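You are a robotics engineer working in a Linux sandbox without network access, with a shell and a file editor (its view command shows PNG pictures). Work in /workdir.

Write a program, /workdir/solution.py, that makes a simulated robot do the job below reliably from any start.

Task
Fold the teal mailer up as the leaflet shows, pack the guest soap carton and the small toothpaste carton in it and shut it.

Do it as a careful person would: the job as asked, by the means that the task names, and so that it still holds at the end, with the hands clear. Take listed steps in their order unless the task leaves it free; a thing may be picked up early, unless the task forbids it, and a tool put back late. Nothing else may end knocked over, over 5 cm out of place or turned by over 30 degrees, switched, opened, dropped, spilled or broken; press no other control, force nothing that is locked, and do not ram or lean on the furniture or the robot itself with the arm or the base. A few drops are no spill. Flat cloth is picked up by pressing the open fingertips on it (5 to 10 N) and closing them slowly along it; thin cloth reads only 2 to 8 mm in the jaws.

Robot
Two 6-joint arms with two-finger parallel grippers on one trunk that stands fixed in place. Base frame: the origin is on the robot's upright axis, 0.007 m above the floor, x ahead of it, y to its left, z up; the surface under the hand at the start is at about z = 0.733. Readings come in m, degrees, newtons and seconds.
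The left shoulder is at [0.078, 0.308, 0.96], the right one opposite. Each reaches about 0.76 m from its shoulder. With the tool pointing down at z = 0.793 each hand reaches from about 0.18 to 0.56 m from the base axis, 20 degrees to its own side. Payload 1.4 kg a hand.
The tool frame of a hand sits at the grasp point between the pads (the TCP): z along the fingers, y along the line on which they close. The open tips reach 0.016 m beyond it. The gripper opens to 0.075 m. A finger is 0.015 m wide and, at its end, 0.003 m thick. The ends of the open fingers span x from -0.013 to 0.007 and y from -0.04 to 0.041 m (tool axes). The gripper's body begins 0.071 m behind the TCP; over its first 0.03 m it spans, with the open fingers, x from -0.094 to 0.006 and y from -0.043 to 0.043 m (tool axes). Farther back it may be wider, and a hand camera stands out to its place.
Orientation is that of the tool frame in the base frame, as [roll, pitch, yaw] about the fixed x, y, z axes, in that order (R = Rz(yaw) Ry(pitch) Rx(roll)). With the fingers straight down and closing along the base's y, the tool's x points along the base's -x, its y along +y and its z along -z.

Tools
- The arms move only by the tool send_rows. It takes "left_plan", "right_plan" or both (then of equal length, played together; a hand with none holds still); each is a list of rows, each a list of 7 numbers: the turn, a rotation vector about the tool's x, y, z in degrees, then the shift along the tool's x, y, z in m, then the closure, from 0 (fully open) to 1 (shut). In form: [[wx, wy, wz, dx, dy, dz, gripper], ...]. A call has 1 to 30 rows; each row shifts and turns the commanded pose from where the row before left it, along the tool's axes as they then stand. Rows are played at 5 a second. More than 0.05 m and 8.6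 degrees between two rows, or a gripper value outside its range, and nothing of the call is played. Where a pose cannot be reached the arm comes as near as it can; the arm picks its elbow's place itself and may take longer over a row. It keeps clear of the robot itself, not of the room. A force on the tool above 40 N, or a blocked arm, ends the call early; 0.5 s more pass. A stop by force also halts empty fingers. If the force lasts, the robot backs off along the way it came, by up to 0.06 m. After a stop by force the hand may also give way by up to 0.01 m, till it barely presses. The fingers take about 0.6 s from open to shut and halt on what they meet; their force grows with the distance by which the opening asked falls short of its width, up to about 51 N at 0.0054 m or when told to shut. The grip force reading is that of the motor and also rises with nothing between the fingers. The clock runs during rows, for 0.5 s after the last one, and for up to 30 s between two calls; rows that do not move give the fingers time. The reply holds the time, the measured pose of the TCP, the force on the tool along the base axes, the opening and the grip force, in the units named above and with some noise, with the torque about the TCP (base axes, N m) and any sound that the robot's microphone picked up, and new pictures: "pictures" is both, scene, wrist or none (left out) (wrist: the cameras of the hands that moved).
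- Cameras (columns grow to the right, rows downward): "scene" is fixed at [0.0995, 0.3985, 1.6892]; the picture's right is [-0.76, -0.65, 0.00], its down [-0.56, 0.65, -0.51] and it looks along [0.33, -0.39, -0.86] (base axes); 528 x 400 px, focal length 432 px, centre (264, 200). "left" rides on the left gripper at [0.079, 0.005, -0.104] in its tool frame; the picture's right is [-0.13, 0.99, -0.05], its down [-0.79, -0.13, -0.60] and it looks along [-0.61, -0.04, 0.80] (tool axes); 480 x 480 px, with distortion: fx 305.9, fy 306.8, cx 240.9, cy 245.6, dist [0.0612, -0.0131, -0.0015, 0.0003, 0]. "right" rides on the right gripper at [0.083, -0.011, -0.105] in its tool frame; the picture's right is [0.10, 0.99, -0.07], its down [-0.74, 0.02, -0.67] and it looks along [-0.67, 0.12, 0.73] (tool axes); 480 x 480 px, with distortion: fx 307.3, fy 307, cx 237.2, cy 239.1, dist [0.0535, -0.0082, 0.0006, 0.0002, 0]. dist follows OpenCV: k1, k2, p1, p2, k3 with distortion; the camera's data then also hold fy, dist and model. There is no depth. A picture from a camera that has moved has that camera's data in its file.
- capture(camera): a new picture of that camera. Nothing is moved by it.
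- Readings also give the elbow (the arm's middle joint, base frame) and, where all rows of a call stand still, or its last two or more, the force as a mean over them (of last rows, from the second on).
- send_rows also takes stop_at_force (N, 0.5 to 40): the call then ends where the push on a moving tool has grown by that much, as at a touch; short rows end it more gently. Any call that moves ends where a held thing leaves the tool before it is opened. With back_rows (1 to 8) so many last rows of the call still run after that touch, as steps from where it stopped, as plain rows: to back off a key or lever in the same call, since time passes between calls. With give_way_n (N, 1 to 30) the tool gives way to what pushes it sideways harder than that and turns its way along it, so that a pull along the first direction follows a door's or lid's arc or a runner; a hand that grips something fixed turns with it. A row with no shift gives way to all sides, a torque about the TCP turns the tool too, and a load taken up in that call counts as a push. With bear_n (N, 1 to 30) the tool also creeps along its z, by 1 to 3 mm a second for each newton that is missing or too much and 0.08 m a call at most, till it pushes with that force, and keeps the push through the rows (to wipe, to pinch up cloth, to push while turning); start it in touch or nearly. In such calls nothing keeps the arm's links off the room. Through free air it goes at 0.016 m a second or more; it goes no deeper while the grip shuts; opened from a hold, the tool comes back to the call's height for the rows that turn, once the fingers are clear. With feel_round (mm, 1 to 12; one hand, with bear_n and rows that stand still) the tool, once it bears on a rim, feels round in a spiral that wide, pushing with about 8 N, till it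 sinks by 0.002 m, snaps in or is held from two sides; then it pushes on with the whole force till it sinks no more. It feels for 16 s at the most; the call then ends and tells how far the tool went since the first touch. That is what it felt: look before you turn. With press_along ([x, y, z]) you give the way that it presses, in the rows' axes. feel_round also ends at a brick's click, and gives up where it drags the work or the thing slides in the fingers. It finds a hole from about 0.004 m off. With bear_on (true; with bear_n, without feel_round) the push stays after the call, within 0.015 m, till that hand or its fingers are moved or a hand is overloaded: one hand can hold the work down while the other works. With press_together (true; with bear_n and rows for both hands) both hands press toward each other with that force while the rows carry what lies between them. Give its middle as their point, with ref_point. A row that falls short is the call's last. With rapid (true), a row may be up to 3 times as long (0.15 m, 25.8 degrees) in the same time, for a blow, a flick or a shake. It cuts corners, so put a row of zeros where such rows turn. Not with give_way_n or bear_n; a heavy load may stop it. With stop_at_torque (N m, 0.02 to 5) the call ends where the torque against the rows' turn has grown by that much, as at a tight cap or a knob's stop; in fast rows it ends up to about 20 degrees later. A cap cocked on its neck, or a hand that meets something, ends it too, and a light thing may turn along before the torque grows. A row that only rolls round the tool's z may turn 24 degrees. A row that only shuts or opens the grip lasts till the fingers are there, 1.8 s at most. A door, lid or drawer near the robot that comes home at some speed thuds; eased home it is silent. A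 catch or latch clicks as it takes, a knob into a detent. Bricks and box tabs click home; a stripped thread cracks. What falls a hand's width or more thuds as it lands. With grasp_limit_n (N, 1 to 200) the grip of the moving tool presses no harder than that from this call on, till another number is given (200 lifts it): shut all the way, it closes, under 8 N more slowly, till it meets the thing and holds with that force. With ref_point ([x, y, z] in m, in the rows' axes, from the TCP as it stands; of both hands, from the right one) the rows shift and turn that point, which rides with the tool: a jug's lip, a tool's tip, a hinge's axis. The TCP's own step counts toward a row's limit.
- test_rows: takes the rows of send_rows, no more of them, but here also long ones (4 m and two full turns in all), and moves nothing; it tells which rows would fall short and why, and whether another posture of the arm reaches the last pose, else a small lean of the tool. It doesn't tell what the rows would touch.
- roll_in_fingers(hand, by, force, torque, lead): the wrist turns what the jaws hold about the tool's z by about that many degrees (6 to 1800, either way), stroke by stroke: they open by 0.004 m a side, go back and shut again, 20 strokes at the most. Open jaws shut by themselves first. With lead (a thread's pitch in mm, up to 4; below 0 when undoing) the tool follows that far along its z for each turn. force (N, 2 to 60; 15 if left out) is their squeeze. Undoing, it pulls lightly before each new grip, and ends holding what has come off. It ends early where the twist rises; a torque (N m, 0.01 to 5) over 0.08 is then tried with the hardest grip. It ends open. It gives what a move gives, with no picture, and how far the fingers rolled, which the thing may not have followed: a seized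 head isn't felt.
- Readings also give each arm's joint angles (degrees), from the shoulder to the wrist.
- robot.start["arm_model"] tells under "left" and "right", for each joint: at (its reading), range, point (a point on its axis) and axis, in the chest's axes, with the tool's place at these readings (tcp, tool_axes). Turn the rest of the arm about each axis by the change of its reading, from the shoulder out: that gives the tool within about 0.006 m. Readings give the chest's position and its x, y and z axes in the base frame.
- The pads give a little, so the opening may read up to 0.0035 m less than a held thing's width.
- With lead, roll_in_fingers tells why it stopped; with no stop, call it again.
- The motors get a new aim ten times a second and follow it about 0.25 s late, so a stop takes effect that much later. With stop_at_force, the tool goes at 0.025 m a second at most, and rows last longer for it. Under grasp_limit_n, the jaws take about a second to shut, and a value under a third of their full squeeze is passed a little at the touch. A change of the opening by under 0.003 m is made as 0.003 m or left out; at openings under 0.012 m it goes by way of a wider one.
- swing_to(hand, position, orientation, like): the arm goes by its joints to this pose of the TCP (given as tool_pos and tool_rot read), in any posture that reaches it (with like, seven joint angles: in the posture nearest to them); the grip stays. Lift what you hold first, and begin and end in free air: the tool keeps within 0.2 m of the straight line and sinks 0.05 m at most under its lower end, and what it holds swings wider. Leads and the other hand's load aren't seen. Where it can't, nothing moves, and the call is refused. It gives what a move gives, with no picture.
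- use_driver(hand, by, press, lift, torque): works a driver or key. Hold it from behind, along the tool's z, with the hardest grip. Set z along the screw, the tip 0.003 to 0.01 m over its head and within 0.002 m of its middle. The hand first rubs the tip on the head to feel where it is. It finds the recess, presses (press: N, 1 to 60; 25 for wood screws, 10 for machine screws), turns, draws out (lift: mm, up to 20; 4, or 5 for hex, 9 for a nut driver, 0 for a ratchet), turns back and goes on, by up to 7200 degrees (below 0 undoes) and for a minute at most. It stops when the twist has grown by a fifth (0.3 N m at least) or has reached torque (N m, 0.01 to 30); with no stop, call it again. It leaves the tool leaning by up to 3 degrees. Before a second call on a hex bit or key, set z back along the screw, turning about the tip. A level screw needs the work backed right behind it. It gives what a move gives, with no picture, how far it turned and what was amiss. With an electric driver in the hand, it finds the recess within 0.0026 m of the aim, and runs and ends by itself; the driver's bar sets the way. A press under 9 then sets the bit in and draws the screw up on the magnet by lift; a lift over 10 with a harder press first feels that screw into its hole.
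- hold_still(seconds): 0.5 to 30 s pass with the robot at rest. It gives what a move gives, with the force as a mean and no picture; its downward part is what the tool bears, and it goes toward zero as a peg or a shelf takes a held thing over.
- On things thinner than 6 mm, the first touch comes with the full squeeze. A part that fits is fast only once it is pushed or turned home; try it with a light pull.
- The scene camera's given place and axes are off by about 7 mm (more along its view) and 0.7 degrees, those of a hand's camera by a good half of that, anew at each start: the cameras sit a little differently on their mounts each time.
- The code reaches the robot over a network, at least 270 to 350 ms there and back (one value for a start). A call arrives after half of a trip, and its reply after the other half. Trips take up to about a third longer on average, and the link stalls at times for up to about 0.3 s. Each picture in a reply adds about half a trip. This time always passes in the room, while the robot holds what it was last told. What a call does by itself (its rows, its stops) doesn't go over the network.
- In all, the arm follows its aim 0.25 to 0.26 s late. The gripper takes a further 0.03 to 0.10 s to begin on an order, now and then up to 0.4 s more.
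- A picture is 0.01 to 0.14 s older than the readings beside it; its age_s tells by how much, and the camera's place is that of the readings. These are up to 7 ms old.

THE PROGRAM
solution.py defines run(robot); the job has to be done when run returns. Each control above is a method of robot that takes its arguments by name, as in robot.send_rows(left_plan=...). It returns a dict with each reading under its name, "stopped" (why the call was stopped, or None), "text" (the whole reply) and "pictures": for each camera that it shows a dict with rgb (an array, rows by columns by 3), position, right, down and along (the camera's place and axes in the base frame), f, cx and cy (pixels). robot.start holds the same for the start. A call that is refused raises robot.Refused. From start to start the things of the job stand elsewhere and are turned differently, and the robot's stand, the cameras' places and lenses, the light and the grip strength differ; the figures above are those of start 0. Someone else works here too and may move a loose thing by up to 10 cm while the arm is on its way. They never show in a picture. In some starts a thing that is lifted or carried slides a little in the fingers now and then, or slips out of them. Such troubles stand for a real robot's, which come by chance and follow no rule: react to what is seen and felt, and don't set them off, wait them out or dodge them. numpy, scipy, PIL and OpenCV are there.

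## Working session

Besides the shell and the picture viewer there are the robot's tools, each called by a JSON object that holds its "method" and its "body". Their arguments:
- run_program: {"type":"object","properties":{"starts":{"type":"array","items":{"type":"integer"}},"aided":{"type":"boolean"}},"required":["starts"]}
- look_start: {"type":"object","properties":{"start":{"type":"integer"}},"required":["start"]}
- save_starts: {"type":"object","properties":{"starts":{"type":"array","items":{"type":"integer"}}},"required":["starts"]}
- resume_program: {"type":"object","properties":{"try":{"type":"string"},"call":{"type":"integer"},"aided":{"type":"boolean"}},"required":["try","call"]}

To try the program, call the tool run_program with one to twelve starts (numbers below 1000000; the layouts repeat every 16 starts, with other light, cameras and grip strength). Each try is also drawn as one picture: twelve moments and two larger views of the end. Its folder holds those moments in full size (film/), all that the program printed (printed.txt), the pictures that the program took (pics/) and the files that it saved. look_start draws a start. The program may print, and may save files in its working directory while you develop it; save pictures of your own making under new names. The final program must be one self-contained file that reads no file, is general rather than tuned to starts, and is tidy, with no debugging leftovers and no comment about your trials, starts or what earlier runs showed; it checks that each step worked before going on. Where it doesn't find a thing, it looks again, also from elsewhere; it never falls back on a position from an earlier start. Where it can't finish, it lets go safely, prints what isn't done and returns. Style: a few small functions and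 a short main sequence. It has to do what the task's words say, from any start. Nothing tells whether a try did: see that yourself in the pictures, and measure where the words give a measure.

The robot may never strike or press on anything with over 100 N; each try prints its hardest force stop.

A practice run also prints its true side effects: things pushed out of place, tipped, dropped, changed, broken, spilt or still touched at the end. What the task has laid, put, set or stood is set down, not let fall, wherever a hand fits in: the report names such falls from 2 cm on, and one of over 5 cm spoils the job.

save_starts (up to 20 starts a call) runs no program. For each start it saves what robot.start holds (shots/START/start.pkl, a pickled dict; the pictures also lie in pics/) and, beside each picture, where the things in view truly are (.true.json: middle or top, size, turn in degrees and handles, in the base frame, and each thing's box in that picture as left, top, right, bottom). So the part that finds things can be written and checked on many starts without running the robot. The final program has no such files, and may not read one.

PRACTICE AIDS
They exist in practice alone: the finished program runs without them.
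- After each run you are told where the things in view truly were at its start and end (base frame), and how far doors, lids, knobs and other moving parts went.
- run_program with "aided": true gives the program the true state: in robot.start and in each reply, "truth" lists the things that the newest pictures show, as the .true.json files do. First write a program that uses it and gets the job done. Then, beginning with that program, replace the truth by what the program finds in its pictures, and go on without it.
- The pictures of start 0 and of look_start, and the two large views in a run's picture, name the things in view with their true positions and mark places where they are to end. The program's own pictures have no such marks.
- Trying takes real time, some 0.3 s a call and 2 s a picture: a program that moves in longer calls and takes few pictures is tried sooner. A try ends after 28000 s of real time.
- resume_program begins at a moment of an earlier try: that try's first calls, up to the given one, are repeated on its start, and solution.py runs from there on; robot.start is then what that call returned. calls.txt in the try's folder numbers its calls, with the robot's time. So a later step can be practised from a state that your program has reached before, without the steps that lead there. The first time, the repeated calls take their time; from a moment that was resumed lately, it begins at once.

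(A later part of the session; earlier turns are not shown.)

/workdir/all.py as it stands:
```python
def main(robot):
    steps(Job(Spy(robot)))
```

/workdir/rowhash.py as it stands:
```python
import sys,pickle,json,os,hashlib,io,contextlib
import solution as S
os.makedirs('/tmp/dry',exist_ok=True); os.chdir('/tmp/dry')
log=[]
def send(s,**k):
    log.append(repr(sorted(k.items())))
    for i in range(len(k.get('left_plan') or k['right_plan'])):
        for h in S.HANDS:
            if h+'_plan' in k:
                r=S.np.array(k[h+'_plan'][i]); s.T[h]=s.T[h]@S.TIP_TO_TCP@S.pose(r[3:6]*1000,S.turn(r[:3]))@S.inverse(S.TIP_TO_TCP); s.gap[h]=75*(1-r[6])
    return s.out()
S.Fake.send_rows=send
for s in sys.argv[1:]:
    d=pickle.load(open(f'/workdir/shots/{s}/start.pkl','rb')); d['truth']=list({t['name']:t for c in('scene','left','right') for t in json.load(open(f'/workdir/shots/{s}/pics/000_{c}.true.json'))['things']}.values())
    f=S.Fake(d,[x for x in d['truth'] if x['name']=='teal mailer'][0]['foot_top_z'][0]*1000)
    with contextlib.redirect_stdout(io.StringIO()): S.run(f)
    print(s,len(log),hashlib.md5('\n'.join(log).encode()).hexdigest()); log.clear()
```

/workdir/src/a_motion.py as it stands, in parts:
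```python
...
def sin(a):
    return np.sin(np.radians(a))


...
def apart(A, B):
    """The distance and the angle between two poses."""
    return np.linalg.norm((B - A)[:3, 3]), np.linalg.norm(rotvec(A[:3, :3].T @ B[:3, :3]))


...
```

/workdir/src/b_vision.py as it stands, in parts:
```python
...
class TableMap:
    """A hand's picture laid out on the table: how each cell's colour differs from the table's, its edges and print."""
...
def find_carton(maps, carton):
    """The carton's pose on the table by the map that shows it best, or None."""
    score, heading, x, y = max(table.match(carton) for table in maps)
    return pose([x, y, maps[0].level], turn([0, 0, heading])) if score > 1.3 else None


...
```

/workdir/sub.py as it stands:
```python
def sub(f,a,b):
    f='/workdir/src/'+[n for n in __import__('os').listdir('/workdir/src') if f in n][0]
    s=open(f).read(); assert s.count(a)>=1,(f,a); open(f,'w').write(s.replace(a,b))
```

```bash
cd /workdir && cat src/a_motion.py src/c_7main.py
```

```text
"""Fold the teal mailer, pack the soap and the toothpaste, and shut the lid.

Lengths are in mm and angles in degrees. A pose is a 4 x 4 matrix; a hand's pose is that of its fingertips.
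The box frame sits in the middle of the mailer's floor: x to its right wall, y to its back wall, z up.
"""
import re
from collections import namedtuple
from contextlib import suppress
from itertools import product

import cv2
import numpy as np
from scipy.ndimage import map_coordinates
from scipy.optimize import least_squares
from scipy.spatial.transform import Rotation

HANDS = ('left', 'right')
CAMERAS = ('scene', *HANDS)
SIGN = {'left': -1, 'right': 1}


class Trouble(Exception):
    """A step could not be done."""


# ---------------------------------------------------------------- geometry

def unit(v):
    v = np.asarray(v, float)
    return v / np.maximum(np.linalg.norm(v, axis=-1, keepdims=True), 1e-9)


def flat_distance(points, spot):
    return np.linalg.norm((points - spot)[..., :2], axis=-1)


def cos(a):
    return np.cos(np.radians(a))


def sin(a):
    return np.sin(np.radians(a))


def turn(rotvec):
    return cv2.Rodrigues(np.radians(np.asarray(rotvec, float)))[0]


def rotvec(rot):
    return Rotation.from_matrix(rot).as_rotvec(degrees=True)


def pose(pos=(0, 0, 0), rot=np.eye(3)):
    T = np.eye(4)
    T[:3, :3], T[:3, 3] = rot, pos
    return T


def inverse(T):
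    return pose(-T[:3, 3] @ T[:3, :3], T[:3, :3].T)


def apply(T, points):
    return np.asarray(points, float) @ T[:3, :3].T + T[:3, 3]


def about(point, rot):
    return pose(point - rot @ point, rot)


def blend(A, B, t):
    return pose(A[:3, 3] + t * (B - A)[:3, 3], A[:3, :3] @ turn(t * rotvec(A[:3, :3].T @ B[:3, :3])))


def apart(A, B):
    """The distance and the angle between two poses."""
    return np.linalg.norm((B - A)[:3, 3]), np.linalg.norm(rotvec(A[:3, :3].T @ B[:3, :3]))


def aim(heading, lean=0, roll=0):
    """Fingers down, then leaned to point toward the heading. With no roll the camera looks that way too."""
    return turn([0, 0, heading]) @ turn([0, 180 - lean, 0]) @ turn([0, 0, roll])


def lean_of(T):
    return np.degrees(np.arcsin(-T[2, 0]))


# ---------------------------------------------------------------- arm kinematics

UPPER_ARM, FOREARM, ELBOW_BEND, WRIST_LINK = 264, 252.24, 13.76, 74
WRIST_TO_TIP, TIP_TO_TCP = np.array([45, 0, 182.3]), pose([-1, 0, -16])
JOINT_LIMITS = np.array([[-140, -86, 24, -86, -86, -116], [140, 116, 173, 86, 86, 116]])
JOINT_FRICTION = np.array([.5, 1.25, .8, .7, .8, .7])
JOINT_STIFFNESS = np.array([80, 80, 80, 10, 10, 10])
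FULL_OPEN, LONGEST_ROW = 75, (48, 8)
CAMERA, BODY_FRONT = (80, 0, -123), 195


def shoulder(hand):
    return np.array([60, -300 * SIGN[hand], 960])


def forward(hand, q):
    slopes = np.array([q[1], q[1] + q[2] - ELBOW_BEND, q[1] + q[2] + q[3]])
    links = np.array([UPPER_ARM, FOREARM, WRIST_LINK])
    out, up = 20 + links @ sin(slopes), links @ cos(slopes)
    rot = turn([0, 0, q[0]]) @ turn([0, slopes[2], 0]) @ turn([q[4], 0, 0]) @ turn([0, 0, q[5]])
    return pose(shoulder(hand) + [out * cos(q[0]), out * sin(q[0]), up] + rot @ WRIST_TO_TIP, rot)


def joints(hand, T):
    """The joint angles for a pose, and how many degrees are left to the nearest limit."""
    wrist = T[:3, 3] - T[:3, :3] @ WRIST_TO_TIP - shoulder(hand)
    yaw = np.arctan2(wrist[1], wrist[0])
    M = turn([0, 0, -np.degrees(yaw)]) @ T[:3, :3]
    pitch = np.arctan2(M[0, 2], M[2, 2]) % (2 * np.pi)
    out, up = np.hypot(*wrist[:2]) - 20 - WRIST_LINK * np.sin(pitch), wrist[2] - WRIST_LINK * np.cos(pitch)
    span = np.hypot(out, up)
    bend = np.arccos(np.clip((span ** 2 - UPPER_ARM ** 2 - FOREARM ** 2) / (2 * UPPER_ARM * FOREARM), -1, 1))
    lift = np.arctan2(out, up) - np.arctan2(FOREARM * np.sin(bend), UPPER_ARM + FOREARM * np.cos(bend))
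    elbow = bend + np.radians(ELBOW_BEND)
    q = np.degrees([yaw, lift, elbow, pitch - lift - elbow, -np.arcsin(np.clip(M[1, 2], -1, 1)),
                    np.arctan2(M[1, 0], M[1, 1])])
    return q, min(*(q - JOINT_LIMITS[0]), *(JOINT_LIMITS[1] - q))


def levers(hand, q):
    """How far the tips go for each joint's turn, in m a radian."""
    return np.array([(forward(hand, q + d) - forward(hand, q - d))[:3, 3] for d in np.eye(6)]) / np.radians(2000)


Stop = namedtuple('Stop', 'pose force gap speed', defaults=(np.zeros(3), None, None))


def duration(a, b, speed):
    """How many rows it takes from one stop to another."""
    distance, angle = apart(a.pose, b.pose)
    return int(np.ceil(max(distance * 5 / (b.speed or speed), angle / 4 + np.linalg.norm(b.force - a.force) / 3, 1)))


def rows(step, n, gap):
    """A step of the TCP as so many rows."""
    spin, closure = rotvec(step[:3, :3]) / n, 1 - gap / FULL_OPEN
    return [np.r_[spin, step[:3, 3] @ turn(spin * k) / n / 1000, closure].round(7).tolist() for k in range(n)]


class Arms:
    """Both arms: paths of the fingertips, with the joints' offsets and friction made up for."""

    def __init__(self, robot):
        self.robot, self.reply, self.clicks, self.jolts = robot, robot.start, 0, 0
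        self.offset = {h: np.zeros(6) for h in HANDS}
        self.command = {h: self.reading(h) for h in HANDS}
        self.goal = dict(self.command)
        self.gap = {h: FULL_OPEN for h in HANDS}
        self.lead = {h: np.zeros(6) for h in HANDS}
        self.force = {h: np.zeros(3) for h in HANDS}

    def reading(self, hand):
        rot = Rotation.from_euler('xyz', self.reply[hand + '_tool_rot'], degrees=True).as_matrix()
        return pose(np.array(self.reply[hand + '_tool_pos']) * 1000, rot) @ inverse(TIP_TO_TCP)

    def where(self, hand):
        return forward(hand, joints(hand, self.reading(hand))[0] + self.offset[hand])

    def lag(self, hand):
        return (self.goal[hand] - self.where(hand))[:3, 3]

    def width(self, hand):
        return self.reply[hand + '_gripper_width'] * 1000

    def now(self, hand):
        return Stop(self.goal[hand], self.force[hand], self.gap[hand])

    def correct(self, hand, offset):
        self.goal[hand] = forward(hand, joints(hand, self.goal[hand])[0] + offset - self.offset[hand])
        self.offset[hand] = offset

    def swing(self, hand, T):
        """Set the command outright to a pose given as the motors read it."""
        tcp = T @ TIP_TO_TCP
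        angles = Rotation.from_matrix(tcp[:3, :3]).as_euler('xyz', degrees=True)
        self.reply = self.robot.swing_to(hand=hand, position=(tcp[:3, 3] / 1000).tolist(), orientation=angles.tolist())
        self.begin_at(hand, T)

    def begin_at(self, hand, T):
        self.command[hand], self.lead[hand], self.force[hand] = T, np.zeros(6), np.zeros(3)
        self.goal[hand] = forward(hand, joints(hand, T)[0] + self.offset[hand])

    def within_reach(self, hand, T):
        """The pose, turned a little about the fingertips if it would take a joint past its limit."""
        q, (low, high) = joints(hand, T)[0], JOINT_LIMITS + self.offset[hand]
        if np.allclose(forward(hand, q.clip(low, high)), T, atol=1e-3):
            return T

        def miss(angles):
            error = inverse(T) @ forward(hand, angles)
            return np.r_[4 * error[:3, 3], rotvec(error[:3, :3])]

        nearest = least_squares(miss, q.clip(low, high), bounds=(low, high), ftol=1e-3)
        if np.linalg.norm(nearest.fun) > 15:
            raise Trouble(f'a place is out of the {hand} hand\'s reach')
        return forward(hand, nearest.x)

    def between(self, hand, a, b, t):
        gap = a.gap if b.gap is None else a.gap + t * (b.gap - a.gap)
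        return Stop(self.within_reach(hand, blend(a.pose, b.pose, t)), a.force + t * (b.force - a.force), gap)

    def step(self, hand, stop):
        """The TCP's step that takes the hand on to a stop: each joint's command leads by its friction and its load."""
        q = joints(hand, stop.pose)[0]
        self.lead[hand] = np.clip(self.lead[hand] + (q - joints(hand, self.goal[hand])[0]) / .1, -1, 1)
        load = np.degrees(levers(hand, q) @ stop.force / JOINT_STIFFNESS) if stop.force.any() else 0
        command = forward(hand, q - self.offset[hand] + self.lead[hand] * JOINT_FRICTION + load)
        step = inverse(self.command[hand] @ TIP_TO_TCP) @ command @ TIP_TO_TCP
        self.goal[hand], self.command[hand], self.force[hand], self.gap[hand] = stop.pose, command, stop.force, stop.gap
        return step

    def send(self, moments, **options):
        """Play the first of some moments, each with a stop for every hand that moves. Returns those left to play."""
        plans, ends = {h + '_plan': [] for h in moments[0]}, []
        for moment in moments[:24]:
            steps = {h: self.step(h, stop) for h, stop in moment.items()}
            n = int(np.max([np.divide(apart(np.eye(4), T), LONGEST_ROW) for T in steps.values()])) + 1
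            for hand, T in steps.items():
                plans[hand + '_plan'] += rows(T, n, self.gap[hand])
            ends.append(len(plans[hand + '_plan']))
        self.reply = self.robot.send_rows(pictures='none', **plans, **options)
        self.clicks += self.reply['text'].count('click')
        stopped = self.reply['stopped'] or ''
        if not stopped and 'short' not in self.reply['text']:
            return moments[24:]
        idle = {hand: self.now(hand) for hand in HANDS}
        for hand in HANDS if stopped else moments[0]:
            (self.begin_at if stopped else self.swing)(hand, self.reading(hand))
        row = re.search(r'row (\d+)', stopped)
        left = [idle | moment for moment in moments[np.searchsorted(ends[:-1], int(row[1]) if row else ends[-1]):]]
        on_course = all(apart(self.goal[h], stop.pose)[0] < 20 for h, stop in left[0].items())
        if 'left the tool' not in stopped:
            self.jolts += 1
            if not on_course or self.jolts > 3 or 'blocked' in stopped or 'stop_at_force' in options:
                raise Trouble(f'a move ended early: {stopped or "out of reach"}')
        return left

    def move(self, paths, speed=100, rest=1, **options):
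        """Lead the hands through their lists of stops together, at so many mm a second."""
        moments = [{h: self.now(h) for h in paths}]
        for i in range(max(map(len, paths.values()))):
            legs = {h: (moments[-1][h], path[min(i, len(path) - 1)]) for h, path in paths.items()}
            n = max(duration(a, b, speed) for a, b in legs.values())
            for t in np.linspace(0, 1, n + 1)[1:]:
                moments.append({h: self.between(h, a, b, t) for h, (a, b) in legs.items()})
        moments = moments[1:] + moments[-1:] * rest
        while moments:
            moments = self.send(moments, **options)

    def squeeze(self, hand, force):
        self.move({hand: [Stop(self.goal[hand], gap=0)]}, rest=6, grasp_limit_n=force)


STEPS = (
    ('find the mailer', Job.survey),
    ('make room', Job.make_room),
    ('fold the front and back walls up', Job.fold_walls),
    ('turn the mailer to the robot', Job.face_robot),
    ('fold the ears in', Job.fold_ears),
    ('roll the side walls over', Job.fold_sides),
    ('pack the soap', lambda job: job.pack(SOAP)),
    ('pack the toothpaste', lambda job: job.pack(TOOTHPASTE)),
    ('fold the flap and the wings', Job.fold_lid),
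    ('shut the lid', Job.shut_lid),
)


def run(robot):
    job = Job(robot)
    for done, (_, step) in enumerate(STEPS):
        try:
            step(job)
        except (Trouble, robot.Refused) as trouble:
            print(f'Stopped, as {trouble}. Not done:', '; '.join(name for name, _ in STEPS[done:]))
            for hand in HANDS:
                with suppress(Trouble, robot.Refused):
                    job.give_up(hand)
            return
    print('The mailer is folded, packed and shut.')
```

```bash
cd /workdir && python3 - <<'E'
from sub import sub
sub('2cartons', """            seen = self.cartons[carton] = find_carton([TableMap(self.eyes, hand)], carton)
            if seen is None or apart(spot, seen)[0] > 15 or abs(seen[:3, 0] @ spot[:3, 1]) > sin(16):
                continue
""", """            seen = find_carton([TableMap(self.eyes, hand)], carton)
            moved = np.inf if seen is None else apart(spot, seen)[0]
            self.cartons[carton] = seen if moved < 130 else None
            if moved > 15 or abs(seen[:3, 0] @ spot[:3, 1]) > sin(16):
                continue
""")
E
./mk.sh all.py; python3 rowhash.py 12 | tail -3; cat src/b_vision.py
```

```text
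12 301 62d1cf8965ba1535c14a8ea0ce035d61


# ---------------------------------------------------------------- the mailer's shape

Panel = namedtuple('Panel', 'parent hinge axis outline')
HALF_BOARD = 1.5


def mirrored(points):
    return [(-x, y) for x, y in points[::-1]]


def mailer_panels():
    """The panels of the flat blank. Names that end in + lie on its right, those in - on its left."""
    panels = {}
    for name, parent, y, half in [
            ('floor', None, 0, [(93, -56.6), (93, 56.6)]),
            ('front', 'floor', -56.6, [(3.5, -109.7), (7.8, -113.5), (9, -118), (89.7, -118), (89.7, -56.6)]),
            ('back', 'floor', 56.6, [(89.7, 56.6), (89.7, 119.9)]),
            ('lid', 'back', 119.9, [(82.3, 119.9), (82.3, 229.5)]),
            ('flap', 'lid', 229.5, [(78, 229.5), (77, 267), (74, 277), (67, 284), (57, 286.5)])]:
        panels[name] = Panel(parent, np.array([0, y, 0]), np.array([np.sign(y), 0, 0]), half + mirrored(half))
    for side, sign, flip in ('+', 1, list), ('-', -1, mirrored):
        for name, parent, x, outline in [
                ('outer', 'floor', 93, [(93, -58), (156.3, -58), (156.3, 58), (93, 58)]),
                ('top', 'outer' + side, 156.3, [(156.3, -53.5), (163, -53.5), (163, 53.5), (156.3, 53.5)]),
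                ('inner', 'top' + side, 163, [(163, -53.5), (225, -50.5), (225, 50.5), (163, 53.5)]),
                ('front ear', 'front', 89.7,
                 [(89.7, -117), (119, -115), (143.5, -99), (143.5, -63), (140, -60), (89.7, -60)]),
                ('back ear', 'back', 89.7, [(89.7, 60), (140, 60), (143.5, 63), (143.5, 99), (119, 115), (89.7, 117)]),
                ('wing', 'lid', 82.3,
                 [(82.3, 123), (96, 125), (110, 134), (124, 149), (137, 170), (137, 204), (82.3, 223)])]:
            panels[name + side] = Panel(parent, np.array([sign * x, 0, 0]), np.array([0, -sign, 0]), flip(outline))
    return panels


PANELS = mailer_panels()
NAMES = list(PANELS)


def draw_blank():
    """Which panel lies where on the flat blank, in half millimetres round the floor's middle; -1 for none."""
    chart = np.full((1281, 1281), -1, np.int16)
    for i, panel in enumerate(PANELS.values()):
        cv2.fillPoly(chart, [np.int32(np.round(np.array(panel.outline) * 2 + 640))], i)
    return chart


BLANK = draw_blank()


def panel_at(points):
    cells = np.clip(np.round(points[..., :2] * 2 + 640), 0, 1280).astype(int)
    return BLANK[cells[..., 1], cells[..., 0]]


def rim_points():
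    """Points along all the panels' edges: their panel, their place and the way out of the panel."""
    found = []
    for i, panel in enumerate(PANELS.values()):
        corners = np.c_[panel.outline, np.zeros(len(panel.outline))]
        for a, b in zip(corners, np.roll(corners, -1, 0)):
            n = int(np.linalg.norm(b - a) / 5)
            found += [(i, a + (b - a) * (k + .5) / n, unit(np.cross(b - a, [0, 0, 1]))) for k in range(n)]
    return map(np.array, zip(*found))


RIM_PANEL, RIM, RIM_OUT = rim_points()
RIM_CUT = panel_at(RIM + RIM_OUT * 1.2) < 0
FACE = np.array([p for p in np.mgrid[-216:217:24, -110:280:24, :1].reshape(3, -1).T if panel_at(p) >= 0])


def panel_poses(box, angles):
    """For each panel, the pose that takes it from the flat blank to its place."""
    poses = [box]
    for panel, angle in zip(list(PANELS.values())[1:], angles):
        poses.append(poses[NAMES.index(panel.parent)] @ about(panel.hinge, turn(panel.axis * angle)))
    return np.array(poses)


def place(poses, points):
    return np.einsum('nij,nj->ni', poses[:, :3, :3], points) + poses[:, :3, 3]


def first_hit(poses, eye, points, skip):
    """At what share of the way from the eye to each point the first panel other than skip is met."""
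    nearest = np.full(len(points), np.inf)
    for i, T in enumerate(poses):
        start, ends = apply(inverse(T), eye), apply(inverse(T), points)
        share = start[2] / (start[2] - ends[:, 2] + 1e-9)
        met = (share > 0) & (skip != i) & (panel_at(start + (ends - start) * share[:, None]) == i)
        nearest[met] = np.minimum(nearest, share)[met]
    return nearest


# ---------------------------------------------------------------- pictures

def arm_balls(hand, T, gap):
    """Balls (x, y, z, radius) that cover a hand and its arm."""
    balls = [(*CAMERA, 19), (45, 0, -125, 9), (15, 0, -127, 9), (-45, 0, -135, 38), (-45, 0, -180, 40)]
    for side in 1, -1:
        balls += [(x, side * (gap / 2 + y), z, r) for x, y, z, r in
                  [(0, 2, -4, 7), (-4, 3, -15, 12), (-11, 6, -32, 19), (-12, 12, -58, 24), (-52, 8, -62, 26)]]
        balls += [(-15, side * 24, -92, 28), (-72, side * 24, -90, 28)]
    q = joints(hand, T)[0]
    out, up = np.array([cos(q[0]), sin(q[0]), 0]), np.array([0, 0, 1])
    elbow = shoulder(hand) + (20 + UPPER_ARM * sin(q[1])) * out + UPPER_ARM * cos(q[1]) * up
    wrist = pose(apply(T, -WRIST_TO_TIP), turn([0, 0, q[0]]) @ turn([0, q[1:4].sum(), 0]))
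    links = [apply(wrist, [-65, 0, 0]), *np.linspace(apply(wrist, [0, 0, -WRIST_LINK]), elbow + 40 * up, 6),
             *np.linspace(elbow, shoulder(hand), 6)]
    balls = np.array(balls)
    return np.r_[np.c_[apply(T, balls[:, :3]), balls[:, 3]], np.c_[links, np.full(len(links), 46)]]


def red_gain(picture):
    """The gain on red that undoes a camera's colour cast: it leaves the pale bench slightly warm."""
    red, green, _ = cv2.split(np.float32(picture['rgb']) + 1)
    low, high = np.percentile(red, [65, 90])
    return 1.08 * np.median((green / red)[(red >= low) & (red <= high)])


class View:
    """A picture with its lens and its camera's pose."""

    def __init__(self, name, picture, gain=1):
        self.name, self.lens, self.rgb = name, picture, picture['rgb'].astype(np.float32)
        axes = Rotation.from_matrix(np.c_[picture['right'], picture['down'], picture['along']]).as_matrix()
        self.camera = pose(np.array(picture['position']) * 1000, axes)
        red, self.green, _ = cv2.split(cv2.GaussianBlur(self.rgb, (0, 0), .7))
        self.tint = self.green - gain * red
        self.teal = self.tint > .3 * self.green + 4

    def pixels(self, points, camera=None):
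        local = apply(inverse(self.camera if camera is None else camera), points)
        x, y = np.moveaxis(np.clip(local[..., :2] / np.maximum(local[..., 2:], 1e-3), -1.2, 1.2), -1, 0)
        k1, k2, p1, p2, _ = self.lens.get('dist', np.zeros(5))
        r = x * x + y * y
        gain = 1 + k1 * r + k2 * r * r
        x, y = x * gain + 2 * p1 * x * y + p2 * (r + 2 * x * x), y * gain + p1 * (r + 2 * y * y) + 2 * p2 * x * y
        f = self.lens['f']
        return np.stack([self.lens['cx'] + f * x, self.lens['cy'] + self.lens.get('fy', f) * y], -1)

    def outline(self, poses):
        """For each pixel, 1 where a panel would cover it."""
        cover = np.zeros(self.teal.shape, np.float32)
        for i, T in enumerate(poses):
            cv2.fillPoly(cover, [np.int32(self.pixels(apply(T, RIM[RIM_PANEL == i])).round())], 1)
        return cover

    def shows(self, pixels, margin=4):
        return ((pixels > margin) & (pixels < np.array(self.tint.shape[::-1]) - 1 - margin)).all(-1)


def sample(image, pixels):
    return map_coordinates(image, [pixels[..., 1], pixels[..., 0]], np.float32, order=1, mode='nearest')


def teal_edges(view, pixels, normals, reach):
    """How far along each normal the nearest edge from teal to something else lies; inf where there is none."""
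    steps = np.arange(-np.ceil(np.max(reach)) - 3, np.ceil(np.max(reach)) + 3.1, .25)
    line = pixels[:, None] + normals[:, None] * steps[:, None]
    tint, teal = sample(view.tint, line), sample(view.teal, line) > .5
    drop = (tint[:, :-8] - tint[:, 8:])[:, 7:-7]
    peak = (drop[:, 1:-1] >= drop[:, :-2]) & (drop[:, 1:-1] > drop[:, 2:])
    edge = peak & teal[:, 2:-22] & (drop[:, 1:-1] > .3 * tint[:, 2:-22] + 2)
    edge &= (np.reshape(reach, (-1, 1)) < 9) | ~teal[:, 24:]
    away = np.where(edge, steps[12:-12], np.inf)
    away = away[np.arange(len(away)), abs(away).argmin(1)]
    return np.where(abs(away) <= reach, away, np.inf)


def camera_mount(view, tips, gap):
    """The camera's pose on its hand, corrected by where the picture shows the fingertips."""
    points, along = [], []
    for side in 1, -1:
        corners = np.array([(-24.8, 0, -23), (-6.5, 0, 0), (5, 0, 0), (5, 2.7, 0), (5.3, 6.6, -23)])
        corners = (corners + [0, gap / 2, 0]) * [1, side, 1]
        for a, b, n in zip(corners, corners[1:], (6, 2, 3, 8)):
            points += list(np.linspace(a, b, n + 2)[1:-1])
            along += [(b - a) * side / 100] * n
    points, given, shift = np.array(points), inverse(tips) @ view.camera, np.zeros(3)
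    for reach in 20, 14, 8, 4, 3:
        pixels = view.pixels(points + shift, given)
        normals = unit(view.pixels(points + shift + along, given) - pixels) @ [[0, -1], [1, 0]]
        steps = np.arange(-reach - 1, reach + 1.1, .25)
        grey = sample(view.green, pixels[:, None] + normals[:, None] * steps[:, None])
        seen = pixels + normals * steps[4:-4][(grey[:, 8:] - grey[:, :-8]).argmax(1), None]
        shift = least_squares(lambda s: np.r_[((view.pixels(points + s, given) - seen) * normals).sum(1), s / 4],
                              shift, loss='cauchy', f_scale=max(.7, reach / 4)).x
    return pose(-shift) @ given


class Tracker:
    """A Kalman filter over the mailer's pose and creases and the errors of the arms and of the scene camera."""

    CREASES, SCENE = slice(6, 22), slice(22, 28)
    ZERO, PLAY = {'left': slice(28, 34), 'right': slice(34, 40)}, {'left': slice(40, 46), 'right': slice(46, 52)}
    PLAY_SIZE = np.array([.15, .2, .2, .4, .4, .4])

    def __init__(self, arms):
        self.arms = arms
        self.x = np.r_[400, 0, 740, 0, 0, -90, np.zeros(46)]
        self.cov = np.diag(np.r_[12, 12, 8, .01, .01, 3, np.full(16, .05), [.7] * 3, 6, 6, 10,
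                                 np.full(12, 1.6), self.PLAY_SIZE, self.PLAY_SIZE] ** 2)
        self.mount, self.gain = {}, {name: red_gain(arms.reply['pictures'][name]) for name in CAMERAS}

    @staticmethod
    def box_of(x):
        return pose(x[:3], turn([0, 0, x[5]]) @ turn([x[3], x[4], 0]))

    @property
    def box(self):
        return self.box_of(self.x)

    def angle(self, name):
        return self.x[5 + NAMES.index(name)]

    @property
    def poses(self):
        return panel_poses(self.box, self.x[self.CREASES])

    def panel(self, name):
        return self.poses[NAMES.index(name)]

    def reset(self, index, value, doubt):
        self.cov[index], self.cov[:, index] = 0, 0
        index = np.arange(len(self.x))[index]
        self.x[index], self.cov[index, index] = value, np.square(doubt)

    def expect(self, name, angle, doubt):
        """Take a crease to be at an angle; with no doubt it is fixed there."""
        self.reset(5 + NAMES.index(name), angle, doubt + .05)

    def loosen(self, shift, swivel, creases=0):
        """Allow for the mailer having slid, and its loose creases having moved."""
        doubt = np.r_[shift, shift, 0, 0, 0, swivel, creases * (self.cov.diagonal()[self.CREASES] > .003), np.zeros(30)]
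        self.cov += np.diag(doubt ** 2)

    def shoot(self, name):
        arms = self.arms
        view = View(name, arms.robot.capture(camera=name)['pictures'][name], self.gain[name])
        view.given = view.camera
        view.joints = {h: joints(h, arms.reading(h))[0] for h in HANDS}
        view.gaps = {h: arms.width(h) for h in HANDS}
        if name in HANDS and name not in self.mount:
            self.mount[name] = camera_mount(view, arms.reading(name), arms.width(name))
        view.camera = self.camera_of(view, self.x)
        return view

    def hand_of(self, view, hand, x):
        return forward(hand, view.joints[hand] + x[self.ZERO[hand]] + x[self.PLAY[hand]])

    def camera_of(self, view, x):
        if view.name == 'scene':
            return view.given @ pose(x[self.SCENE][3:], turn(x[self.SCENE][:3]))
        return self.hand_of(view, view.name, x) @ self.mount[view.name]

    def balls(self, view):
        """The balls that cover both arms, but for those round the view's own camera."""
        balls = {h: arm_balls(h, self.hand_of(view, h, self.x), view.gaps[h]) for h in HANDS}
        return np.vstack([balls[h][3 * (h == view.name):] for h in HANDS])

    def unhidden(self, view, points):
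        """Which points no arm hides."""
        balls, eye = self.balls(view), view.camera[:3, 3]
        rays, centres = points - eye, balls[:, :3] - eye
        share = np.clip(rays @ centres.T / (rays ** 2).sum(1)[:, None], 0, 1)
        return (np.linalg.norm(rays[:, None] * share[..., None] - centres, axis=-1) > balls[:, 3]).all(1)

    def edges(self, view, x):
        """The rim points that should show as edges: their numbers, places on the blank, pixels and normals."""
        view.camera, poses = self.camera_of(view, x), panel_poses(self.box_of(x), x[self.CREASES])
        eye, own = view.camera[:3, 3], poses[RIM_PANEL]
        to_eye = unit(np.einsum('nji,nj->ni', own[:, :3, :3], eye - place(own, RIM)))
        flat = RIM + np.sign(to_eye) * [0, 0, HALF_BOARD]
        points, cut_shows = place(own, flat), (to_eye * RIM_OUT).sum(1)
        pixels, scale = view.pixels(points), view.lens['f'] / np.linalg.norm(points - eye, axis=1)
        along = unit(view.pixels(place(own, flat + np.cross([0, 0, 1], RIM_OUT))) - pixels)
        normals = along @ [[0, 1], [-1, 0]] * np.sign(to_eye[:, 2:])
        beside = np.c_[normals, np.zeros(len(RIM))] @ view.camera[:3, :3].T * (2 + 2 / scale)[:, None]
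        keep = view.shows(pixels) & self.unhidden(view, points) & (abs(to_eye[:, 2]) * scale > .12)
        within, on, beyond = (first_hit(poses, eye, points + side * beside, RIM_PANEL) for side in (-1, 0, 1))
        keep &= (np.minimum(within, on) > .995) & (np.isinf(beyond) | RIM_CUT & (cut_shows * scale > .3))
        return np.flatnonzero(keep), flat[keep], pixels[keep], normals[keep]

    def support(self, views, x, name=None):
        """How many of the edge points, of one panel or of all, the pictures confirm, and how many they should."""
        found = due = 0
        for view in views:
            index, _, pixels, normals = self.edges(view, x)
            own = np.full(len(index), True) if name is None else RIM_PANEL[index] == NAMES.index(name)
            found += np.isfinite(teal_edges(view, pixels[own], normals[own], 2)).sum()
            due += own.sum()
        return found, due

    def fit(self, views):
        """Match the edges over and over, each time in a narrower band."""
        x, prior = self.x.copy(), np.linalg.inv(self.cov)
        for band in 3, 2, 1.3, .8, .5, .3, .15, 0, 0:
            found = [self.edges(view, x) for view in views]

            def across(state):
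                poses = panel_poses(self.box_of(state), state[self.CREASES])
                return np.concatenate([(v.pixels(place(poses[RIM_PANEL[i]], flat), self.camera_of(v, state)) * n).sum(1)
                                       for v, (i, flat, _, n) in zip(views, found)])

            slopes = (np.array([across(x + d) for d in np.eye(len(x)) / 100]) - across(x)).T * 100
            doubt = np.sqrt((slopes @ self.cov * slopes).sum(1))
            reach = 3 + band * np.minimum(doubt, 16)
            parts = np.split(reach, np.cumsum([len(f[0]) for f in found]))
            away = np.hstack([teal_edges(v, *f[2:], r) for v, f, r in zip(views, found, parts) if len(r)] + [[]])
            seen = np.isfinite(away)
            slopes, away, scale, step = slopes[seen], away[seen], reach[seen] / 4, np.zeros(len(x))
            for _ in range(4):
                weights = .25 / (scale ** 2 + (away - slopes @ step) ** 2) * np.maximum(scale, 1)
                information = prior + slopes.T * weights @ slopes
                step = np.linalg.solve(information, slopes.T @ (weights * away) + prior @ (self.x - x))
            x += step
        return x, np.linalg.inv(information)

    def evidence(self, view):
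        """For each pixel: 1 where it is teal, 0 where an arm may hide the mailer, else -1."""
        bare = np.float32(~view.teal)
        for *centre, radius in self.balls(view):
            depth = apply(inverse(view.camera), centre)[2]
            if depth > 2 * radius:
                cv2.circle(bare, np.int32(view.pixels(centre)), int(view.lens['f'] * radius / depth), 0, -1)
        return view.teal - bare

    def guess(self, box, angles):
        return panel_poses(box, [angles.get(name, self.angle(name)) for name in NAMES[1:]])

    def choose(self, options, *cameras):
        """Which set of panel poses best matches the mailer's outline in new pictures; in doubt, the last."""
        scores = np.linspace(0, 400, len(options))
        for view in map(self.shoot, cameras):
            evidence = self.evidence(view)
            scores += [(evidence * view.outline(poses)).sum() for poses in options]
        return int(scores.argmax())

    def gauge(self, angles):
        """Take creases to be near those of their listed angles which the outline shows."""
        options = [dict(zip(angles, values)) for values in zip(*angles.values())]
        for name, angle in options[self.choose([self.guess(self.box, option) for option in options], *HANDS)].items():
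            self.expect(name, angle, 6)

    def search(self, span, swivel, *cameras):
        """Find the mailer anew: where, near its last place, its panels best cover the pictures' teal."""
        shape = place(panel_poses(np.eye(4), self.x[self.CREASES])[panel_at(FACE)], FACE)
        spots = self.x[:3] + np.mgrid[-span:span:10, -span:span:10, :1].reshape(3, -1).T
        headings = self.x[5] + np.arange(-swivel, swivel, 5)
        scores = np.zeros((len(headings), len(spots)))
        for view in map(self.shoot, cameras):
            evidence = cv2.blur(self.evidence(view), (9, 9))
            for row, heading in zip(scores, headings):
                pixels = view.pixels(spots[:, None] + shape @ turn([0, 0, heading]).T)
                row += cv2.remap(evidence, np.float32(pixels), None, cv2.INTER_NEAREST).mean(1)
        i, k = np.unravel_index(scores.argmax(), scores.shape)
        self.reset([0, 1, 5], [*spots[k, :2], (headings[i] + 180) % 360 - 180], [10, 10, 3])

    def look(self, *cameras):
        """Take pictures and fit the state to them. Tells whether they bear it out; if not, it is left as it was."""
        for hand in set(cameras) & set(HANDS):
            self.reset(self.PLAY[hand], 0, self.PLAY_SIZE * (1 + np.linalg.norm(self.arms.force[hand]) / 10))
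        self.views = [self.shoot(name) for name in cameras]
        x, cov = self.fit(self.views)
        found, due = self.support(self.views, x)
        if found < .55 * due + 5:
            return False
        self.x, self.cov = x, cov
        for hand in HANDS:
            if not self.arms.force[hand].any():
                self.arms.correct(hand, x[self.ZERO[hand]] + x[self.PLAY[hand]])
        return True


# ---------------------------------------------------------------- the table and the cartons

# Each line of print has a length, a place across the carton's top and a height.
Carton = namedtuple('Carton', 'name length width tint lines')
SOAP = Carton('soap', 78, 50, (5.8, -7.8, 2), ((54, 14.7, 7.5), (44, 7.4, 2), (64, -3.8, 7.5), (12, -17.7, 4)))
TOOTHPASTE = Carton('toothpaste', 105, 28, (-8, 6.5, 1.5),
                    ((31, 8.6, 4.5), (60, 4.4, 1.2), (66, -1.7, 5.5), (11, -10.2, 2.5)))
CELL, HEADINGS = 2.5, range(-90, 90, 5)
GRID = np.moveaxis(np.mgrid[130:730:CELL, -800:800:CELL, :1][..., 0], 0, -1)


def disc(radius):
    return cv2.getStructuringElement(cv2.MORPH_ELLIPSE, (int(radius / CELL) * 2 + 1,) * 2)


def mean_over(image, shape):
    return cv2.filter2D(np.float32(image), -1, np.float32(shape / shape.sum()))


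def offsets(heading, span=70):
    """For the cells round a spot, how far they lie along a heading and across it."""
    x, y = np.mgrid[-span:span + 1:CELL, -span:span + 1:CELL]
    return x * cos(heading) + y * sin(heading), y * cos(heading) - x * sin(heading)


def stripe(offset, width):
    return np.clip(.5 + (width / 2 - offset) / 4, 0, 1) - np.clip(.5 - (width / 2 + offset) / 4, 0, 1)


def correlation(image, window, pattern):
    """How well the image, within the window round each cell, follows the pattern or its half turn."""
    spread = np.sqrt(np.maximum(mean_over(image ** 2, window) - mean_over(image, window) ** 2, 0) + 1e-4)
    pattern = pattern - np.average(pattern, weights=window)
    kernel = np.float32(window * pattern / np.sqrt(np.average(pattern ** 2, weights=window)) / window.sum())
    return np.maximum(cv2.filter2D(image, -1, kernel), cv2.filter2D(image, -1, cv2.flip(kernel, -1))) / spread


def strokes(view, pixels):
    """Two signs of print for the cells that show at these pixels: thin dark lines, and corners."""
    light = np.log(cv2.GaussianBlur(view.rgb, (0, 0), .8) + 8).mean(2)
    fine = sample(light, cv2.resize(pixels, None, fx=2, fy=2))
    lines = cv2.morphologyEx(fine, cv2.MORPH_BLACKHAT, disc(8))
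    corners = 4 * np.sqrt(np.maximum(cv2.cornerMinEigenVal(fine, 3), 0))
    return [np.minimum(cv2.resize(image, None, fx=.5, fy=.5), most) for image, most in ((lines, .5), (corners, .3))]


class TableMap:
    """A hand's picture laid out on the table: how each cell's colour differs from the table's, its edges and print."""

    def __init__(self, eyes, hand):
        view = eyes.shoot(hand)
        self.level = eyes.x[2] - HALF_BOARD
        feet, tops = (np.float32(view.pixels(GRID + [0, 0, self.level + height])) for height in (1, 19))
        coarse = GRID[2::4, 2::4] + [0, 0, self.level + 19]
        points = coarse.reshape(-1, 3)
        free = eyes.unhidden(view, points) & np.isinf(first_hit(eyes.poses, view.camera[:3, 3], points, -1))
        free = np.kron(free.reshape(coarse.shape[:2]), np.ones((4, 4), bool)) & view.shows(tops)
        self.known = cv2.erode(np.uint8(free), disc(5)) > 0
        light = np.log(cv2.GaussianBlur(view.rgb, (0, 0), 1.2) + 8)
        low, high = (cv2.remap(light, pixels, None, cv2.INTER_LINEAR, borderMode=cv2.BORDER_REPLICATE)
                     for pixels in (feet, tops))
        self.rough = (cv2.morphologyEx(high, cv2.MORPH_GRADIENT, disc(3)).max(2) > .09) & self.known
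        bare = self.known & (cv2.dilate(np.uint8(self.rough), disc(8)) == 0)
        self.colour = np.array([low, high]) - (np.median(high[bare], 0) if bare.any() else 0)
        self.bare = bare & (abs(self.colour[1]).max(2) < .6)
        weight = self.bare[..., None].repeat(3, 2)
        self.colour -= mean_over(self.colour[1] * weight, disc(110)) / (mean_over(weight, disc(110)) + 1e-3)
        self.grain = np.degrees(np.arctan2(*np.gradient(high.sum(2))[::-1]))
        self.strokes = [image * self.known for image in strokes(view, tops)]

    def patch_scores(self, carton):
        """For each heading and cell, how well a patch there has the carton's size and tint."""
        blank = np.interp(mean_over(self.rough, disc(22)), [0, .2], [.5, 0])
        bright = np.interp(self.colour.max(-1), [-.8, -.4], [0, 1]) * self.known
        foot, top = np.interp(self.colour @ carton.tint, [.1, .8, 5, 7], [0, 1, 1, -1]) * bright
        solid = np.minimum(abs(foot), abs(top))
        ink = np.interp(self.colour[1] @ carton.tint, [-1, 1, 4, 6], [-1, 1, 1, -1]) * bright[1]
        stain = np.where(self.known, abs(top), .3)
        for heading in HEADINGS:
            along, across = np.abs(offsets(heading))
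            out = np.maximum(along - carton.length / 2, across - carton.width / 2)
            inside, rim = np.clip(.5 - out / 4, 0, 1), np.clip(2 - abs(out - 7) / 3, 0, 1)
            square = .7 * self.rough * (1 + cos(4 * (self.grain - heading)))
            middle, ends = (along < 30) & (across < 8), (abs(along - carton.length / 2 - 8) < 12) & (across < 14)
            lettering = mean_over(ink, middle) - mean_over(stain, ends)
            yield (mean_over(top + solid + square, inside) + lettering) / 2 - mean_over(solid, rim) - blank

    def print_scores(self, carton):
        """For each heading and cell, how well the strokes there follow the carton's lines of print."""
        for along, across in map(offsets, HEADINGS):
            window = stripe(along, carton.length - 8) * stripe(across, carton.width - 5)
            pattern = sum(stripe(along, length) * stripe(across - at, height) for length, at, height in carton.lines)
            yield sum(correlation(image, window, pattern) for image in self.strokes)

    def match(self, carton):
        """Score, heading and place of the spot that looks most like the carton and has bare table round it."""
        ring = abs(np.hypot(*offsets(0, 95)) - 83) < 12
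        clutter = 1 - mean_over(self.bare, ring) / (mean_over(self.known, ring) + .03)
        clutter += (abs(GRID[..., 0] - 455) > 235) | (mean_over(self.known, disc(30)) < .3)
        scores = (.6 * a + b - clutter for a, b in zip(self.patch_scores(carton), self.print_scores(carton)))
        return max((s.max(), heading, *GRID.reshape(-1, 3)[s.argmax(), :2]) for s, heading in zip(scores, HEADINGS))


def find_carton(maps, carton):
    """The carton's pose on the table by the map that shows it best, or None."""
    score, heading, x, y = max(table.match(carton) for table in maps)
    return pose([x, y, maps[0].level], turn([0, 0, heading])) if score > 1.3 else None


def bench_top(maps, middle):
    """The bare part of the bench: in each map, the smooth patch that most overlaps what is known to be bench."""
    top, under_mailer = np.zeros(GRID.shape[:2], bool), (abs(GRID - middle)[..., :2] < [60, 330]).all(-1)
    for table in 2 * maps:
        _, patches = cv2.connectedComponents(np.uint8(table.bare))
        votes = np.bincount(patches[table.bare & (top | under_mailer)], minlength=1)
        if votes.max() > 500:
            top |= patches == votes.argmax()
    return top


def free_spot(bare, allowed, wish):
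    """The allowed spot nearest to the wished one that has bare bench all round."""
    cost = flat_distance(GRID, wish) - 3000 * mean_over(bare, disc(60)) * allowed
    return GRID.reshape(-1, 3)[cost.argmin()] + [0, 0, wish[2]]
```

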